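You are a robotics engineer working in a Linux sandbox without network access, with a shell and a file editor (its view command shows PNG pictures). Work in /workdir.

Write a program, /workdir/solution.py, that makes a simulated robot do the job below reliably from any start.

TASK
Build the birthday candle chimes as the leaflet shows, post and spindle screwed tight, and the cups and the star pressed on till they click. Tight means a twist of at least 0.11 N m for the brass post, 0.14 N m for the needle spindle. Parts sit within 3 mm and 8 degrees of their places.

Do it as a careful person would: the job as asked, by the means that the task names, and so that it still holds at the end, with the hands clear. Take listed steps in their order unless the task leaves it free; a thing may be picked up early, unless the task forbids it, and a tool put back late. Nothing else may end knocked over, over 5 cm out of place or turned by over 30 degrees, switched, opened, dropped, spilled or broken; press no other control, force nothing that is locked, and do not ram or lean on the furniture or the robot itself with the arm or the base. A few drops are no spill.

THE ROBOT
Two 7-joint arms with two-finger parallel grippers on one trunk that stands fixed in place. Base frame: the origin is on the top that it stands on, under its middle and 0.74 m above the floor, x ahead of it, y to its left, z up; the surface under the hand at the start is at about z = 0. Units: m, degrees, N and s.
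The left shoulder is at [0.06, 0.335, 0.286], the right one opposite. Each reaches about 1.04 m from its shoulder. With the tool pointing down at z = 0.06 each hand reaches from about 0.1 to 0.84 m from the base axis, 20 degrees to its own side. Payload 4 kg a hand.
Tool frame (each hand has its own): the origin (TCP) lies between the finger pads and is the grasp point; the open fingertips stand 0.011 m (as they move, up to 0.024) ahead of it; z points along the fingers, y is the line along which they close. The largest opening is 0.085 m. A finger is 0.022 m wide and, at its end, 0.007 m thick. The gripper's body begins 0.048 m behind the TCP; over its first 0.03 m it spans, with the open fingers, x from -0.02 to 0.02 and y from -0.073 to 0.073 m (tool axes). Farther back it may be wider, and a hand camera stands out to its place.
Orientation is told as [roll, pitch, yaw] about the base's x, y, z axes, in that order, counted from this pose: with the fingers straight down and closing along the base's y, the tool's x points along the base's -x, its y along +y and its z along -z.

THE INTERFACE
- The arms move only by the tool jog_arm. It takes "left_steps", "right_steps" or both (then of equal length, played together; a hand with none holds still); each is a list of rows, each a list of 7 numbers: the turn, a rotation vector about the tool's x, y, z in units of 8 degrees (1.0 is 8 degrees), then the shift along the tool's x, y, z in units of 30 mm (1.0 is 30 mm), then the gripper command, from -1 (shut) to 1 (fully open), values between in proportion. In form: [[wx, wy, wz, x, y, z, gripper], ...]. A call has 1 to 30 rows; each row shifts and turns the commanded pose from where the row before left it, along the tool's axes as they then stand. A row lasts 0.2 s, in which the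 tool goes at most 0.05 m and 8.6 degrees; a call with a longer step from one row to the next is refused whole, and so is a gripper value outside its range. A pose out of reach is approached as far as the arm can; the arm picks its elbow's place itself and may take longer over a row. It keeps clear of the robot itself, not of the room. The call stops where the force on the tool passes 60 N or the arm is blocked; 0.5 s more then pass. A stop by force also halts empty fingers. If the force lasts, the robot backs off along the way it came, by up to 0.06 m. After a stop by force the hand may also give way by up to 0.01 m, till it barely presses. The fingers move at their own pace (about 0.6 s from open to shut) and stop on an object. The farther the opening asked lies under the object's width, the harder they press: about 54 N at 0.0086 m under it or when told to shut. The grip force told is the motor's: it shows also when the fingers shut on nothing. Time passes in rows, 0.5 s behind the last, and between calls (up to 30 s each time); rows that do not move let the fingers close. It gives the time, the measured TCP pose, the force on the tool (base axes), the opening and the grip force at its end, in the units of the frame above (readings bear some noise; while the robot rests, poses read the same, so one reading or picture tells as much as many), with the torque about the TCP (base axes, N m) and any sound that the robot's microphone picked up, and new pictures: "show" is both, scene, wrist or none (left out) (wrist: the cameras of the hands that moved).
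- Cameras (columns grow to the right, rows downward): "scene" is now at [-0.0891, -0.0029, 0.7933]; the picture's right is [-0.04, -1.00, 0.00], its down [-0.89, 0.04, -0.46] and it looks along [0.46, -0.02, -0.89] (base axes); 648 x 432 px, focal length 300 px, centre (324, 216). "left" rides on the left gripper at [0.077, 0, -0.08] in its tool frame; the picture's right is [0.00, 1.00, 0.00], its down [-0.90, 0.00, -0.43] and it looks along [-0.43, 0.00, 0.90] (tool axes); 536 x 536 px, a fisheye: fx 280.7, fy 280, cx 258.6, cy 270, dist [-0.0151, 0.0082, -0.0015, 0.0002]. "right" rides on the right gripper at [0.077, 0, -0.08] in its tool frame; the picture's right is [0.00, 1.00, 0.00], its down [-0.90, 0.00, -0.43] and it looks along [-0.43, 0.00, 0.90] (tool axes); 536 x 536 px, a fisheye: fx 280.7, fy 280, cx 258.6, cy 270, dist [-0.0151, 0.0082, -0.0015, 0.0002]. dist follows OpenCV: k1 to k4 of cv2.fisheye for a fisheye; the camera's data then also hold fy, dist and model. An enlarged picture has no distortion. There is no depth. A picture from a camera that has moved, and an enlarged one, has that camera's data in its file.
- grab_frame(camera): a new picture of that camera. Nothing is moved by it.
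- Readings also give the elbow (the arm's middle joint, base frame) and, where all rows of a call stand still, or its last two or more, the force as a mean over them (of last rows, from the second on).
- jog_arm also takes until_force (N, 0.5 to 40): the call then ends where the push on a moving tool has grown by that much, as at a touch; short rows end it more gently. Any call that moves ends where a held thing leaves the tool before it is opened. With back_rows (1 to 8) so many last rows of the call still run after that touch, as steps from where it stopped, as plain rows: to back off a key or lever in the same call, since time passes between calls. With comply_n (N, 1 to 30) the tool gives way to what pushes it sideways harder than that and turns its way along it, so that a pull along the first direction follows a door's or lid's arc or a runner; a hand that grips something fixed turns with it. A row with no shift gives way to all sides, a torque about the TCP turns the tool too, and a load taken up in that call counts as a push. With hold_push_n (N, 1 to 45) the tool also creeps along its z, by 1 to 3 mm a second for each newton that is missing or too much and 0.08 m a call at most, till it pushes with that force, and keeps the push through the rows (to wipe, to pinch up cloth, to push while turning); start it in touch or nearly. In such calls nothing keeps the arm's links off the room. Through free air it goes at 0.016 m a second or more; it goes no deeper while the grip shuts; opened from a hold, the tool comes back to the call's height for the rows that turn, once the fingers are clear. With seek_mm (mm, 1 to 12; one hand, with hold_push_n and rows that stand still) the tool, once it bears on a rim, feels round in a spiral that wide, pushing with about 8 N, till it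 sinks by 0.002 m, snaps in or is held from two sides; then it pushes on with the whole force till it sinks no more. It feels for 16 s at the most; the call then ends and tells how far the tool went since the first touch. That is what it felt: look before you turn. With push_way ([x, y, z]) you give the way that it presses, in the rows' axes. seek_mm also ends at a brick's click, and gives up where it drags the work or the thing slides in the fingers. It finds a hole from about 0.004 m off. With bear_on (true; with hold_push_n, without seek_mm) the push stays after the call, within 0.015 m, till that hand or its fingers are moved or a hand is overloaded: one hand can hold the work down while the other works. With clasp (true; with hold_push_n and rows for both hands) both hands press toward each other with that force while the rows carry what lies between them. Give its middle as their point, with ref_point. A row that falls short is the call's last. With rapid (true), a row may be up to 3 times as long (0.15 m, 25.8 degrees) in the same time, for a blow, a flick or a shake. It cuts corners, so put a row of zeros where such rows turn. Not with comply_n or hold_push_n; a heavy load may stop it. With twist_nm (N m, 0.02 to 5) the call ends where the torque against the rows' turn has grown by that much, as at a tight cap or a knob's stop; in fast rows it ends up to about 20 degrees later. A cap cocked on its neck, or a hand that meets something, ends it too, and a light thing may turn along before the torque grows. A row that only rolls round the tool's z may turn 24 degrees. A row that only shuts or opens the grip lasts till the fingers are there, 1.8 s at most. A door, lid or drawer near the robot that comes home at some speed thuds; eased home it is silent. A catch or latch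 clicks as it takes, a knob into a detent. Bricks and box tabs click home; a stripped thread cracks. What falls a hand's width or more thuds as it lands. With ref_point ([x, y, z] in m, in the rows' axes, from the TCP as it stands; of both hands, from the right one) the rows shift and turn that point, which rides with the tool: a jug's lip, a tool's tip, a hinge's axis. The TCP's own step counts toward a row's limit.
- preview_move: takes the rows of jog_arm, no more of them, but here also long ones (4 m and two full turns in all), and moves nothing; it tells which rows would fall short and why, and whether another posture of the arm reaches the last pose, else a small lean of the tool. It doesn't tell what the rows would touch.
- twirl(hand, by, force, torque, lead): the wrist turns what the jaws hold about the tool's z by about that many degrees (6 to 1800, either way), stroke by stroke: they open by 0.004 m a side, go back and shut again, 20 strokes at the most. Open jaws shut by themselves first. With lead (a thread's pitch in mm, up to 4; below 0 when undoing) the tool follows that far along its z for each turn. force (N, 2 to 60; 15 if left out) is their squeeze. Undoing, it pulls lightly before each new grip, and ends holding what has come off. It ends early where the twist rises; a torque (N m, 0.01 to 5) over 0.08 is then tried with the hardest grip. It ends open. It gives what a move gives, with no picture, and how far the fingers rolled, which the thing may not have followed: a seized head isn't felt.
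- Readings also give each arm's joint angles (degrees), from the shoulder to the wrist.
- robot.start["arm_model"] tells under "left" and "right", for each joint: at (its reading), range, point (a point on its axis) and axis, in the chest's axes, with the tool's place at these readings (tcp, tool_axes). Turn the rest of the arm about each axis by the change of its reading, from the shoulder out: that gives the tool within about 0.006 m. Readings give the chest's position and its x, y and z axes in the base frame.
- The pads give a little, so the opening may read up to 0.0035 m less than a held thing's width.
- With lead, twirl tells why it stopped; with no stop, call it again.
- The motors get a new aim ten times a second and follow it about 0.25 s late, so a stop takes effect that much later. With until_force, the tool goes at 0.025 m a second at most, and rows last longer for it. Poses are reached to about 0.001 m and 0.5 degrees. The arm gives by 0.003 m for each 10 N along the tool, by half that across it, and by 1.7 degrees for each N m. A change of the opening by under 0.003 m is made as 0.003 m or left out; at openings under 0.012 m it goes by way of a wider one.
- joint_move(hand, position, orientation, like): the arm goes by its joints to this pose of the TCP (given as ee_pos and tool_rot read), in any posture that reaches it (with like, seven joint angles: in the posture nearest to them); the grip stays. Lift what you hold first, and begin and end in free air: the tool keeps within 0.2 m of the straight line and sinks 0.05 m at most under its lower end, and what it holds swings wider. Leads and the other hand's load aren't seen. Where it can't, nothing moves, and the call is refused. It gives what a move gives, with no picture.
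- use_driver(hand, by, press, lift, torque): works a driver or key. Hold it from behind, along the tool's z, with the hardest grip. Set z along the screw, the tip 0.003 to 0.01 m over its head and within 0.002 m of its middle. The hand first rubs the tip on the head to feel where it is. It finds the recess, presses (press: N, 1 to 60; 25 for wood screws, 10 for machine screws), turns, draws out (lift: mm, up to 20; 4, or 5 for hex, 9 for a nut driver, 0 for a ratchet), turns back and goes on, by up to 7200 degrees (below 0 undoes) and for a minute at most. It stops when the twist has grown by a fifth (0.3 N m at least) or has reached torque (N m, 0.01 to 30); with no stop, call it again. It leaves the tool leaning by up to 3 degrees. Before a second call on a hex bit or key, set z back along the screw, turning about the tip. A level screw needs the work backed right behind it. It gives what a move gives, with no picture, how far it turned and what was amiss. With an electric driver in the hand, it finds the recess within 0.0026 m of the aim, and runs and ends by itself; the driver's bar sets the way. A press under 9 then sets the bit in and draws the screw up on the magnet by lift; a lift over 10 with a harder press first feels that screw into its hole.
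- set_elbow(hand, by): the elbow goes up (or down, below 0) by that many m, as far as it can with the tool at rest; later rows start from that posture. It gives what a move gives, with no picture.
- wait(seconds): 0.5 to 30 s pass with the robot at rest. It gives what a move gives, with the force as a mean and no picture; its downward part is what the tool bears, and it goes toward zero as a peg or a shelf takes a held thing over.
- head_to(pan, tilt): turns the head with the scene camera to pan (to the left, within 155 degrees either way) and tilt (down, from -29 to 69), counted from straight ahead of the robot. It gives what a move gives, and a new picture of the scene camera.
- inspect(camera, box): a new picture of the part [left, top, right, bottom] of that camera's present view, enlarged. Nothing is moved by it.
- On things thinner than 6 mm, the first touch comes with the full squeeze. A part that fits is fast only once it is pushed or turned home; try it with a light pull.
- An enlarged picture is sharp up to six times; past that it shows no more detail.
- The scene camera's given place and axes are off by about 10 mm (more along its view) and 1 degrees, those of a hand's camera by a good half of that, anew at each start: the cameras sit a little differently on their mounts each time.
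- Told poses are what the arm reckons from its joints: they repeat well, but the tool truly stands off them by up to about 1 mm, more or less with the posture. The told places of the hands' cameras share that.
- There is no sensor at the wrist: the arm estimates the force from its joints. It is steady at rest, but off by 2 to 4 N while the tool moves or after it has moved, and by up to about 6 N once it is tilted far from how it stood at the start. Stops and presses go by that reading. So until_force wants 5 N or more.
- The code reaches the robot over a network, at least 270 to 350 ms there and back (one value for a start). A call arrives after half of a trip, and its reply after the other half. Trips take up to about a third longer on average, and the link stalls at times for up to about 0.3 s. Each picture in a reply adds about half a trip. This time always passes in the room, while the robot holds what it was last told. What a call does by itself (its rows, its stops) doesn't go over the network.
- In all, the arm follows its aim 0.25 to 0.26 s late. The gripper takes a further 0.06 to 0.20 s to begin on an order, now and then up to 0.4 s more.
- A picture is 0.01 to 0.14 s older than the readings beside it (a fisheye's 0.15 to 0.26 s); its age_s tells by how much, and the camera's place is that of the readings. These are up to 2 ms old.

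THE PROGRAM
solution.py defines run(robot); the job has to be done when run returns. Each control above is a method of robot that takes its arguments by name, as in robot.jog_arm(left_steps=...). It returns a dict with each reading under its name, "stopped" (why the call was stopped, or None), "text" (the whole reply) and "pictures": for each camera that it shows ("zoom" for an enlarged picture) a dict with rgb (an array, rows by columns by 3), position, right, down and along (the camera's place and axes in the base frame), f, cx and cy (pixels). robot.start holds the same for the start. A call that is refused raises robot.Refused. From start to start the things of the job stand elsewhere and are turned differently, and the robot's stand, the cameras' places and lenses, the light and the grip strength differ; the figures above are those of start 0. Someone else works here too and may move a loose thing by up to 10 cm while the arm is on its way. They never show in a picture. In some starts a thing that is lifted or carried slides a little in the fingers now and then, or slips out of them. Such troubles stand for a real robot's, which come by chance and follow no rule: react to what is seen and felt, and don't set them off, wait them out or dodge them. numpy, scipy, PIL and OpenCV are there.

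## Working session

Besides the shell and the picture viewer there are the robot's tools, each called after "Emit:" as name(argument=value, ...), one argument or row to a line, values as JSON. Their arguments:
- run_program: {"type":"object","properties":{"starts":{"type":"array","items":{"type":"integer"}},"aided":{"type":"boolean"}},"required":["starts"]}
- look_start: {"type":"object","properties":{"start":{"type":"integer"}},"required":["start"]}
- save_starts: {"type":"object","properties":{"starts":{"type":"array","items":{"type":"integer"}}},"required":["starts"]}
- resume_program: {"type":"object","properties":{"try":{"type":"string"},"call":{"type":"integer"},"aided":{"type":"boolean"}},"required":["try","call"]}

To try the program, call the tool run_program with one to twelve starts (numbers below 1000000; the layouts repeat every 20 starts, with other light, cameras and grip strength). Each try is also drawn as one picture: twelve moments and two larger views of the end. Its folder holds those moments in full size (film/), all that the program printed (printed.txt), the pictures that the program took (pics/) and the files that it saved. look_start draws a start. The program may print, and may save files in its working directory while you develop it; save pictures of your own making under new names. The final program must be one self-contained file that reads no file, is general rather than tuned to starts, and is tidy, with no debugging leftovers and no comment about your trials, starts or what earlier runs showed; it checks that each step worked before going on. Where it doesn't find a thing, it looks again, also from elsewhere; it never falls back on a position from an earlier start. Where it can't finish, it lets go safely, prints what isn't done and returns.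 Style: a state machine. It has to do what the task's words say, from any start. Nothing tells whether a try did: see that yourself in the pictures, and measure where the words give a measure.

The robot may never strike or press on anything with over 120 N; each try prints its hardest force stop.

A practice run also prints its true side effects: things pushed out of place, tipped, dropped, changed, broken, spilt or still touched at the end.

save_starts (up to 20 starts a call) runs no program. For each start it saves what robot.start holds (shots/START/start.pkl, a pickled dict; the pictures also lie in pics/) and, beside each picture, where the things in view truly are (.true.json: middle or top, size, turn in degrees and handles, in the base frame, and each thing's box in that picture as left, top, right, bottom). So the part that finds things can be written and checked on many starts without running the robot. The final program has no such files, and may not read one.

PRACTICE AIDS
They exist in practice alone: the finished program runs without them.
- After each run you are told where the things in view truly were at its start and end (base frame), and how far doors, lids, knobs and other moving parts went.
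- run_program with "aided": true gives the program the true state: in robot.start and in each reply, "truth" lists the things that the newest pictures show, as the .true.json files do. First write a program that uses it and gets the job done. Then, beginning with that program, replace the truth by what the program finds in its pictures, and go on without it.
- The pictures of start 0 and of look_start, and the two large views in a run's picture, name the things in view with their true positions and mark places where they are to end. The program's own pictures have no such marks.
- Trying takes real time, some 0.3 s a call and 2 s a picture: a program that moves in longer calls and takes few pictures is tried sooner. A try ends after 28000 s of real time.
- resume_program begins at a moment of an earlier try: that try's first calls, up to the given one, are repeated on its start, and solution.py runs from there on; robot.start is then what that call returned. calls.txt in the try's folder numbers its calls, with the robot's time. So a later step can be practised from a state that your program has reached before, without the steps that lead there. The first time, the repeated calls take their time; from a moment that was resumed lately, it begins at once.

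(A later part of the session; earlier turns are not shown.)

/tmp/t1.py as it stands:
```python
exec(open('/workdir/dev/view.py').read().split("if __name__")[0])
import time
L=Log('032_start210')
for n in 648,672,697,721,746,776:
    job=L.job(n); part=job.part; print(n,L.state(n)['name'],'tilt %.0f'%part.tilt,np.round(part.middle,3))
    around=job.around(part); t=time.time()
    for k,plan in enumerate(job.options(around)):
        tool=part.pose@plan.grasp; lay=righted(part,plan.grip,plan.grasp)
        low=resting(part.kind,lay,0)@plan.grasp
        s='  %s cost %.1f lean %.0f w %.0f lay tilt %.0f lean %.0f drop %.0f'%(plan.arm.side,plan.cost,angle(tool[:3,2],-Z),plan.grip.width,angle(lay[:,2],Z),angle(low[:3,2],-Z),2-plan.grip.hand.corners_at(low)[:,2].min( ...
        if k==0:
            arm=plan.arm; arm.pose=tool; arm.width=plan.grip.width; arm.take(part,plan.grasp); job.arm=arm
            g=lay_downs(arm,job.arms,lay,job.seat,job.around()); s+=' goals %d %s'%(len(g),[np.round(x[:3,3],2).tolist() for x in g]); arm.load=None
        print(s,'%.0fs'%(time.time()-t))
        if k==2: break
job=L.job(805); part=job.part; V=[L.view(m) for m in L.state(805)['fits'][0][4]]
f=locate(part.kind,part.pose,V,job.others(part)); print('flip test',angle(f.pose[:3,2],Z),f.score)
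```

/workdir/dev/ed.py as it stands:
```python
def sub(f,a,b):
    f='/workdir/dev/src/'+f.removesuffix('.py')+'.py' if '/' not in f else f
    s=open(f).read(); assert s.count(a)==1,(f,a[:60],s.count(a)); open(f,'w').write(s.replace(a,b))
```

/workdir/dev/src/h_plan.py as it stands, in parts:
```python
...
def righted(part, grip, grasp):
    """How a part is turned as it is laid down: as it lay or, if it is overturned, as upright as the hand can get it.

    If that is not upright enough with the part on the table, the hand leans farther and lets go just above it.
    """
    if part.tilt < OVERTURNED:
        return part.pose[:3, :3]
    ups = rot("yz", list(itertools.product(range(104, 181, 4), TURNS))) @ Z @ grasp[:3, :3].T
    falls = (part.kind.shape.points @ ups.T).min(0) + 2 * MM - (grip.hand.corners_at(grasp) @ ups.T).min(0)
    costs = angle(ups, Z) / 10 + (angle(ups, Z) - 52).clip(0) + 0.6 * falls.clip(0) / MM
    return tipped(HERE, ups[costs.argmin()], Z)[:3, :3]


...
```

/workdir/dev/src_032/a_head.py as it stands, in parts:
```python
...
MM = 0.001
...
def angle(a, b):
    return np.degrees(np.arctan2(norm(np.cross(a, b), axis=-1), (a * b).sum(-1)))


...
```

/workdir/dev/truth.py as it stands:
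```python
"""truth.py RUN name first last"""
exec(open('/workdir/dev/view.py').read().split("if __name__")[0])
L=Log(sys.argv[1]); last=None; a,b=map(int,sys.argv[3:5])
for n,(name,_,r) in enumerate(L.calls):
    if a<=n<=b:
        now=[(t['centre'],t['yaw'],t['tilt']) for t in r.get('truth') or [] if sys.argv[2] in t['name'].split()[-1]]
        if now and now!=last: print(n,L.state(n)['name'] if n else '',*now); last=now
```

```bash
cd /workdir; export OMP_NUM_THREADS=1; python3 - <<'EOF'
exec(open('/workdir/dev/ed.py').read())
sub('h_plan','(angle(ups, Z) - 52).clip(0) + 0.6 * falls','(angle(ups, Z) - 55).clip(0) + 0.4 * falls')
EOF
python3 dev/build.py; python3 /tmp/t1.py; cat dev/build.py
```

```text
1995 lines
648 approach tilt 180 [ 0.433 -0.238  0.01 ]
  right cost 3.1 lean 50 w 36 lay tilt 54 lean 76 drop 26 goals 2 [[0.37, -0.04, 0.04], [0.44, -0.51, 0.04]] 3s
  left cost 2.5 lean 50 w 36 lay tilt 54 lean 76 drop 66 3s
  left cost 3.6 lean 50 w 36 lay tilt 54 lean 76 drop 64 3s
672 approach tilt 177 [ 0.4   -0.093  0.01 ]
  right cost 3.0 lean 50 w 36 lay tilt 57 lean 76 drop 61 goals 4 [[0.39, -0.18, 0.08], [0.45, -0.49, 0.08], [0.43, 0.22, 0.08], [0.44, -0.47, 0.08]] 3s
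  left cost 2.7 lean 50 w 36 lay tilt 57 lean 76 drop 23 3s
  left cost 5.8 lean 50 w 36 lay tilt 56 lean 76 drop 28 3s
697 approach tilt 177 [0.381 0.269 0.01 ]
  right cost 2.3 lean 50 w 36 lay tilt 57 lean 76 drop 59 goals 3 [[0.39, -0.05, 0.08], [0.45, -0.43, 0.08], [0.44, -0.5, 0.08]] 2s
  right cost 2.8 lean 50 w 36 lay tilt 55 lean 76 drop 63 2s
  left cost 3.8 lean 50 w 36 lay tilt 57 lean 76 drop 59 2s
721 approach tilt 180 [0.382 0.268 0.011]
  right cost 1.9 lean 50 w 36 lay tilt 54 lean 76 drop 59 goals 4 [[0.39, -0.02, 0.08], [0.45, -0.43, 0.08], [0.37, -0.17, 0.08], [0.43, 0.22, 0.08]] 2s
  left cost 3.4 lean 50 w 36 lay tilt 54 lean 76 drop 59 2s
  right cost 2.8 lean 50 w 36 lay tilt 58 lean 72 drop 53 2s
746 approach tilt 177 [ 0.461 -0.484  0.01 ]
  right cost 3.8 lean 50 w 36 lay tilt 57 lean 76 drop 18 goals 1 [[0.45, -0.51, 0.04]] 3s
  right cost 4.2 lean 50 w 36 lay tilt 56 lean 72 drop 57 3s
  left cost 3.8 lean 50 w 36 lay tilt 57 lean 76 drop 56 3s
776 approach tilt 180 [0.474 0.174 0.011]
  right cost 2.0 lean 50 w 36 lay tilt 54 lean 76 drop 62 goals 4 [[0.39, -0.02, 0.08], [0.45, -0.49, 0.08], [0.43, 0.23, 0.08], [0.38, -0.05, 0.08]] 2s
  left cost 3.2 lean 50 w 36 lay tilt 58 lean 72 drop 53 2s
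  right cost 2.2 lean 50 w 36 lay tilt 58 lean 72 drop 53 2s
flip test 179.40320006229376 0.7426558981014267
"""build.py [dev TROUBLES UNTIL [RUN STATE_INDEX]]"""
import sys,glob,pickle,zlib,base64; sys.path.insert(0,'/workdir/dev')
src=''.join(open(f).read() for f in sorted(glob.glob('/workdir/dev/src/*.py')))
a=sys.argv[1:]
if a:
    resume=None
    if len(a)>3:
        from logs import load
        S=[r[2] for r in load(glob.glob(f'/workdir/runs/{a[3]}*')[0],False) if r[0]=='#state']
        k=max(i for i,s in enumerate(S) if s['calls'][1]<=int(a[4])); snap=S[k]['snap']; snap['cards']=[s['snap']['cards'] for s in S[:k+1] if s['snap']['cards'] is not None][-1]
        nxt=a[5] if len(a)>5 else S[k]['result'].split('.')[1] if S[k]['result'].startswith('State') else 'RECOVER'
        resume=base64.b64encode(zlib.compress(pickle.dumps((snap,nxt)))).decode(); print('resume after',S[k]['name'],S[k]['calls'],'->',nxt)
    src+=open('/workdir/dev/harness.py').read()+f'_TROUBLES, _UNTIL, _RESUME, _DROPS = {a[1]}, {a[2]}, {resume!r}, {__import__("os").environ.get("DROPS",0)}\n'
open('/workdir/solution.py','w').write(src); compile(src,'solution.py','exec'); print(len(src.splitlines()),'lines')
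```

```bash
cd /workdir; export OMP_NUM_THREADS=1; time python3 dev/locates.py x 032
```

```text
032_start210 806 bell true tilt 180 old [ 1.   1.7 12.9] 11 0.48 new [0.8 0.9 1.5] 180 0.78
218 cases
real	4m0.576s
user	3m59.994s
sys	0m0.865s
```

```bash
cd /workdir; export OMP_NUM_THREADS=1; python3 - <<'EOF'
exec(open('/workdir/dev/ed.py').read())
sub('h_plan','0.4 * falls.clip(0) / MM','(falls.clip(0) / 0.015) ** 3')
EOF
python3 dev/build.py; python3 /tmp/t1.py; DROPS=0 python3 dev/build.py dev 8 3000 032_start210 637
```

```text
1995 lines
648 approach tilt 180 [ 0.433 -0.238  0.01 ]
  right cost 3.3 lean 50 w 36 lay tilt 58 lean 72 drop 18 goals 3 [[0.37, -0.04, 0.03], [0.45, -0.48, 0.03], [0.44, -0.54, 0.03]] 3s
  left cost 3.6 lean 50 w 36 lay tilt 70 lean 60 drop 27 3s
  left cost 4.8 lean 50 w 36 lay tilt 70 lean 60 drop 27 3s
672 approach tilt 177 [ 0.4   -0.093  0.01 ]
  right cost 2.7 lean 50 w 36 lay tilt 57 lean 76 drop 23 goals 4 [[0.38, -0.04, 0.04], [0.43, 0.18, 0.04], [0.43, 0.19, 0.04], [0.45, -0.51, 0.04]] 4s
  right cost 2.8 lean 50 w 36 lay tilt 55 lean 72 drop 15 4s
  left cost 2.7 lean 50 w 36 lay tilt 57 lean 76 drop 23 4s
697 approach tilt 177 [0.381 0.269 0.01 ]
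  left cost 3.2 lean 50 w 36 lay tilt 57 lean 76 drop 23 goals 1 [[0.45, -0.43, 0.04]] 3s
  right cost 3.6 lean 50 w 36 lay tilt 73 lean 60 drop 23 3s
  left cost 4.7 lean 50 w 36 lay tilt 57 lean 76 drop 23 3s
721 approach tilt 180 [0.382 0.268 0.011]
  left cost 2.9 lean 50 w 36 lay tilt 54 lean 76 drop 21 goals 2 [[0.45, -0.46, 0.04], [0.31, -0.35, 0.05]] 3s
  right cost 3.1 lean 50 w 36 lay tilt 70 lean 60 drop 23 3s
  left cost 4.7 lean 50 w 36 lay tilt 70 lean 60 drop 23 3s
746 approach tilt 177 [ 0.461 -0.484  0.01 ]
  right cost 3.8 lean 50 w 36 lay tilt 57 lean 76 drop 18 goals 1 [[0.45, -0.51, 0.04]] 4s
  left cost 4.0 lean 50 w 36 lay tilt 57 lean 76 drop 18 4s
  right cost 5.2 lean 50 w 36 lay tilt 55 lean 72 drop 15 4s
776 approach tilt 180 [0.474 0.174 0.011]
  left cost 3.0 lean 50 w 36 lay tilt 54 lean 76 drop 23 goals 1 [[0.34, -0.34, 0.05]] 3s
  left cost 3.2 lean 50 w 36 lay tilt 54 lean 76 drop 23 3s
  left cost 3.2 lean 50 w 36 lay tilt 54 lean 76 drop 23 3s
flip test 179.40320006229376 0.7426558981014267
resume after recover (635, 637) -> REVIEW
2087 lines
```

Emit:
resume_program(
  try="032_start210",
  call=637,
  aided=true,
)

```text
start 210: the program ran to its end; ended at 1701 s after 263 calls; force stops 0; side effects: none; picture: runs/033_start210/film.png
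truly, at the start (base frame, m): blue chime base middle [0.239, -0.099, 0.019], turned -94.0 degrees; red chime candle middle [0.306, 0.244, 0.051], turned -94.0 degrees; red chime candle middle [0.302, 0.185, 0.051], turned -94.0 degrees; red chime candle middle [0.298, 0.125, 0.051], turned -94.0 degrees; red chime candle middle [0.295, 0.065, 0.051], turned -94.0 degrees; steel bell bracket middle [0.186, -0.293, 0.039], turned -91.0 degrees; copper bell middle [0.37, -0.207, 0.01], turned -170.0 degrees; copper bell middle [0.428, -0.374, 0.01], turned 180.0 degrees; brass vane wheel middle [0.327, -0.478, 0.053], turned -13.0 degrees; brass candle cup middle [0.381, 0.063, 0.017], turned 151.0 degrees; brass candle cup middle [0.117, 0.095, 0.017], turned -23.0 degrees; brass candle cup middle [0.398, -0.116, 0.017], turned 44.0 degrees; brass candle cup middle [0.212, 0.338, 0.017], turned -138.0 degrees; brass post middle [0.272, -0.25, 0.061], turned -91.0 degrees; needle spindle middle [0.283, -0.323, 0.02], turned -6.0 degrees; yellow star middle [0.199, -0.532, 0.006], turned -127.0 degrees
truly, at the end (base frame, m): blue chime base middle [0.239, -0.099, 0.019], turned -95.0 degrees; red chime candle middle [0.193, -0.138, 0.071], turned -143.0 degrees; red chime candle middle [0.278, -0.145, 0.071], turned -113.0 degrees; red chime candle middle [0.201, -0.054, 0.071], turned -98.0 degrees; red chime candle middle [0.285, -0.06, 0.071], turned -112.0 degrees; steel bell bracket middle [0.239, -0.1, 0.123], turned -95.0 degrees; copper bell middle [0.242, -0.056, 0.124], turned 58.0 degrees; copper bell middle [0.235, -0.144, 0.124], turned -94.0 degrees; brass vane wheel middle [0.239, -0.099, 0.175], turned -7.0 degrees; brass candle cup middle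 [0.285, -0.06, 0.03], turned 130.0 degrees; brass candle cup middle [0.193, -0.138, 0.03], turned -72.0 degrees; brass candle cup middle [0.278, -0.145, 0.03], turned 102.0 degrees; brass candle cup middle [0.2, -0.053, 0.03], turned -67.0 degrees; brass post middle [0.239, -0.099, 0.075], turned -81.0 degrees; needle spindle middle [0.239, -0.099, 0.158], turned -33.0 degrees; yellow star middle [0.238, -0.1, 0.238], turned -95.0 degrees
pick: the fingers closed to 39 mm instead of 43 mm
pick: the star has left the fingers
approach: the left arm finds no way there
set_down: the star has left the fingers
end 1701s pos1 cup4 can4 bra1 spi1 bel2 whe1 sta1
```

```bash
cd /workdir; export OMP_NUM_THREADS=1; cut -c1-150 runs/033_start210/trace.txt | head -80; python3 dev/truth.py 033_start210 bell 0 60 | cut -c1-150 | awk '{k=$0; sub(/^[0-9]+ [a-z_]+ /,"",k); if(k!=p)print; p=k}'
```

```text
 1192 #0   r review   bell     cpu 5.9 bas0.33 bas0.32 bas0.31 bas0.31 bas0.30 bas0.31 bas0.55 -> CHOOSE
 1197 #3   r choose   bell     cpu 0.0  -> FIND
 1197 #3   r find     bell     cpu 0.9 bel0.79 bel0.06 bel0.05 bel0.04 bel0.67 bel0.46 bel0.24 -> PLAN
 1206 #8   r plan     bell     cpu 2.6 cost 0.5 -> APPROACH
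 1206 #10  r approach bell     cpu 1.7 bel0.63 bel0.63 bel0.58 bel0.69 bel0.80 bel0.75 bel0.84 -> PLAN
 1217 #14  r plan     bell     cpu 4.9 cost 2.7* -> APPROACH
 1217 #15  r approach bell     cpu 0.9 bel0.77 bel0.77 bel0.31 bel0.78 -> PICK
 1232 #19  r pick     bell     cpu 0.0  -> SET_DOWN
 1240 #22  r set_down bell     cpu 1.1  -> REVIEW
 1257 #28  r review   bell     cpu 6.7 bas0.32 bas0.31 bas0.31 bas0.32 bas0.30 bas0.32 bas0.56 -> CHOOSE
 1262 #31  r choose   bell     cpu 0.0  -> FIND
 1262 #31  r find     bell     cpu 0.7 bel0.85 bel0.78 bel0.13 bel0.11 bel0.84 bel0.84 bel0.76 -> PLAN
 1272 #36  r plan     bell     cpu 0.9 cost 1.6 -> APPROACH
 1272 #38  r approach bell     cpu 1.3 bel0.53 bel0.54 bel0.47 bel0.54 bel0.53 bel0.50 bel0.75 -> PICK
 1281 #42  r pick     bell     cpu 0.0  -> CARRY
 1290 #45  r carry    bell     cpu 1.2 bas0.34 bas0.65 bas0.65 bas0.64 bas0.65 -> INSERT
 1294 #48  r insert   bell     cpu 0.3 bel0.71 bel0.72 bel0.71 bra0.63 -> CHECK
 1308 #56  r check    bell     cpu 0.2 bel0.82 -> CHOOSE
 1308 #57  r choose   bell     cpu 0.0  -> FIND
 1308 #57  r find     bell     cpu 1.1 bel0.83 bel0.87 bel0.87 bel0.79 bel0.87 bel0.87 bel0.79 -> PLAN
 1313 #62  r plan     bell     cpu 0.9 cost 1.7 -> APPROACH
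 1313 #64  r approach bell     cpu 0.5 bel0.78 bel0.78 bel0.68 bel0.77 -> PICK
 1321 #68  r pick     bell     cpu 0.0  -> CARRY
 1329 #71  r carry    bell     cpu 1.1 bas0.64 bas0.64 bas0.64 bas0.64 bas0.34 -> INSERT
 1335 #74  r insert   bell     cpu 0.3 bel0.67 bel0.75 bel0.71 bra0.64 -> CHECK
 1349 #81  r check    bell     cpu 0.1 bel0.80 -> CHOOSE
 1349 #82  r choose   wheel    cpu 0.0  -> FIND
 1349 #82  r find     wheel    cpu 1.5 whe0.91 whe0.48 whe0.44 whe0.91 whe0.91 whe0.48 whe0.44 -> PLAN
 1353 #87  r plan     wheel    cpu 1.8 cost 0.2 -> APPROACH
 1353 #89  r approach wheel    cpu 1.0 whe0.78 whe0.78 whe0.34 whe0.14 whe0.82 -> PICK
 1363 #93  r pick     wheel    cpu 0.0  -> CARRY
 1372 #96  r carry    wheel    cpu 1.2 bas0.48 bas0.69 bas0.70 bas0.70 bas0.39 -> INSERT
 1379 #99  r insert   wheel    cpu 0.4 whe0.73 whe0.73 whe0.73 spi0.81 -> CHECK
 1393 #107 r check    wheel    cpu 0.6 whe0.73 whe0.18 whe0.17 -> CHOOSE
 1393 #108 r choose   star     cpu 0.0  -> FIND
 1393 #108 r find     star     cpu 1.4 sta0.64 sta0.84 sta0.84 sta0.74 sta0.84 sta0.84 sta0.75 -> PLAN
 1400 #113 l plan     star     cpu 1.2 cost 5.7* -> APPROACH
 1414 #118 l approach star     cpu 1.3 sta0.52 sta0.54 sta0.53 sta0.55 sta0.55 sta0.48 sta0.84 -> PICK
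 1427 #123 l pick     star     cpu 0.0  -> TROUBLE the fingers closed to 39 mm instead of 43 mm
 1435 #126 l recover  star     cpu 0.0  -> REVIEW
 1438 #128 l review   star     cpu 6.8 bas0.66 bas0.66 bas0.25 bas0.25 bas0.26 bas0.26 bas0.72 -> CHOOSE
 1446 #132 r choose   star     cpu 0.1  -> FIND
 1459 #134 r find     star     cpu 3.3 sta0.22 sta0.26 sta0.24 sta0.27 sta0.19 sta0.29 sta0.26 -> PLAN
 1463 #139 r plan     star     cpu 0.7 cost 6.2* -> APPROACH
 1463 #140 r approach star     cpu 0.6 sta0.82 sta0.82 sta0.57 sta0.81 -> PICK
 1474 #144 r pick     star     cpu 0.0  -> TROUBLE the star has left the fingers
 1481 #147 r recover  star     cpu 0.1  -> REVIEW
 1484 #149 r review   star     cpu 6.2 bas0.69 bas0.69 bas0.26 bas0.09 bas0.28 bas0.28 bas0.75 -> CHOOSE
 1489 #152 r choose   star     cpu 0.0  -> FIND
 1489 #152 r find     star     cpu 4.8 sta0.34 sta0.26 sta0.19 sta0.23 sta0.53 sta0.40 sta0.28 -> PLAN
 1500 #157 l plan     star     cpu 1.2 cost 8.3 -> APPROACH
 1512 #162 l approach star     cpu 0.2  -> TROUBLE the left arm finds no way there
 1522 #169 l recover  star     cpu 0.0  -> REVIEW
 1525 #171 l review   star     cpu 5.4 bas0.65 bas0.65 bas0.24 bas0.25 bas0.27 bas0.27 bas0.71 -> CHOOSE
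 1531 #176 r choose   star     cpu 0.1  -> FIND
 1543 #178 r find     star     cpu 4.1 sta0.25 sta0.21 sta0.25 sta0.39 sta0.27 sta0.27 sta0.28 -> PLAN
 1547 #184 r plan     star     cpu 1.0 cost 6.5* -> APPROACH
 1560 #191 r approach star     cpu 0.6 sta0.84 sta0.83 sta0.63 sta0.84 -> PICK
 1567 #195 r pick     star     cpu 0.0  -> SET_DOWN
 1574 #198 r set_down star     cpu 0.5  -> TROUBLE the star has left the fingers
 1583 #201 r recover  star     cpu 0.0  -> REVIEW
 1586 #203 r review   star     cpu 4.5 bas0.70 bas0.70 bas0.27 bas0.09 bas0.27 bas0.27 bas0.75 -> CHOOSE
 1591 #206 r choose   star     cpu 0.0  -> FIND
 1591 #206 r find     star     cpu 2.7 sta0.19 sta0.37 sta0.33 sta0.30 sta0.34 sta0.29 sta0.19 -> PLAN
 1600 #211 l plan     star     cpu 1.1 cost 5.8 -> APPROACH
 1609 #215 l approach star     cpu 1.3 sta0.51 sta0.43 sta0.41 sta0.42 sta0.50 sta0.47 sta0.82 -> PICK
 1619 #219 l pick     star     cpu 0.0  -> CARRY
 1627 #222 l carry    star     cpu 1.7 bas0.18 bas0.56 bas0.56 bas0.56 bas0.21 -> INSERT
 1636 #226 l insert   star     cpu 0.6 sta0.77 sta0.79 sta0.77 whe0.56 whe0.23 whe0.25 -> CHECK
 1648 #234 l check    star     cpu 0.3 sta0.82 sta0.82 sta0.83 -> CHOOSE
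 1648 #235 l choose   star     cpu 0.0  -> PRESS
 1648 #235 l press    star     cpu 0.6 sta0.70 sta0.69 sta0.68 -> CHOOSE
 1671 #247 l choose   star     cpu 0.0  -> INSPECT
 1671 #247 l inspect  star     cpu 5.2 can0.89 can0.76 can0.00 can0.75 can0.73 bel0.80 bel0.81 -> FINISH
 1690 #258 l finish   star     cpu 0.1  -> DONE
21 pick ([0.433, -0.238, 0.01], 138.0, 180) ([0.428, -0.374, 0.01], 180.0, 0)
22 pick ([0.433, -0.237, 0.04], 138.0, 180) ([0.428, -0.374, 0.01], 180.0, 0)
24 set_down ([0.392, -0.082, 0.18], 60.0, 59) ([0.428, -0.374, 0.01], 180.0, 0)
25 set_down ([0.391, -0.095, 0.062], 66.0, 54) ([0.428, -0.374, 0.01], 180.0, 0)
26 set_down ([0.392, -0.094, 0.047], 66.0, 54) ([0.428, -0.374, 0.01], 180.0, 0)
27 set_down ([0.381, -0.075, 0.01], 19.0, 0) ([0.428, -0.374, 0.01], 180.0, 0)
45 pick ([0.38, -0.075, 0.04], 19.0, 0) ([0.428, -0.374, 0.01], 180.0, 0)
46 carry ([0.381, -0.075, 0.041], 19.0, 0) ([0.428, -0.374, 0.01], 180.0, 0)
47 carry ([0.243, -0.057, 0.226], 59.0, 1) ([0.428, -0.374, 0.01], 180.0, 0)
48 carry ([0.242, -0.056, 0.227], 59.0, 1) ([0.428, -0.374, 0.01], 180.0, 0)
49 insert ([0.242, -0.056, 0.164], 59.0, 1) ([0.428, -0.374, 0.01], 180.0, 0)
50 insert ([0.242, -0.056, 0.165], 59.0, 1) ([0.428, -0.374, 0.01], 180.0, 0)
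52 insert ([0.243, -0.056, 0.154], 59.0, 2) ([0.428, -0.374, 0.01], 180.0, 0)
53 insert ([0.243, -0.056, 0.152], 59.0, 2) ([0.428, -0.374, 0.01], 180.0, 0)
54 insert ([0.242, -0.056, 0.124], 58.0, 2) ([0.428, -0.374, 0.01], 180.0, 0)
55 insert ([0.242, -0.056, 0.124], 58.0, 0) ([0.428, -0.374, 0.01], 180.0, 0)
```

```bash
cd /workdir; export OMP_NUM_THREADS=1; python3 dev/build.py; cp -r dev/src dev/src_034; awk 'length>120' solution.py | head; grep -n "truth\|open(\|print(" solution.py; timeout 100 python3 dev/mock.py 2 2>&1 | tail -5; python3 dev/build.py; md5sum solution.py
```

```text
1995 lines
1450:                print(f"{state.name.lower()}: {trouble}")
1990:                print(f"Not done: {step.kind.name}, {missing} of {step.kind.count}.")
  1142 press star left 0.2s
  1142 choose star left 0.0s
  1159 inspect star left 0.7s
  1164 finish star left 0.1s
2 pos:r0.6 cup:r0.9 cup:l0.3 cup:l0.2 cup:r2.5 can:r0.0 can:r0.1 can:l0.1 can:l0.1 bra:l2.8 spi:r2.4* spi:l3.8 bel:l3.2 bel:r4.2 whe:r0.2 sta:r1.2* sta:l5.2 robot 1164s calls 384 pics 155 real 53s
1995 lines
432eda147ff1fe534354cd9f90a97246  solution.py
```

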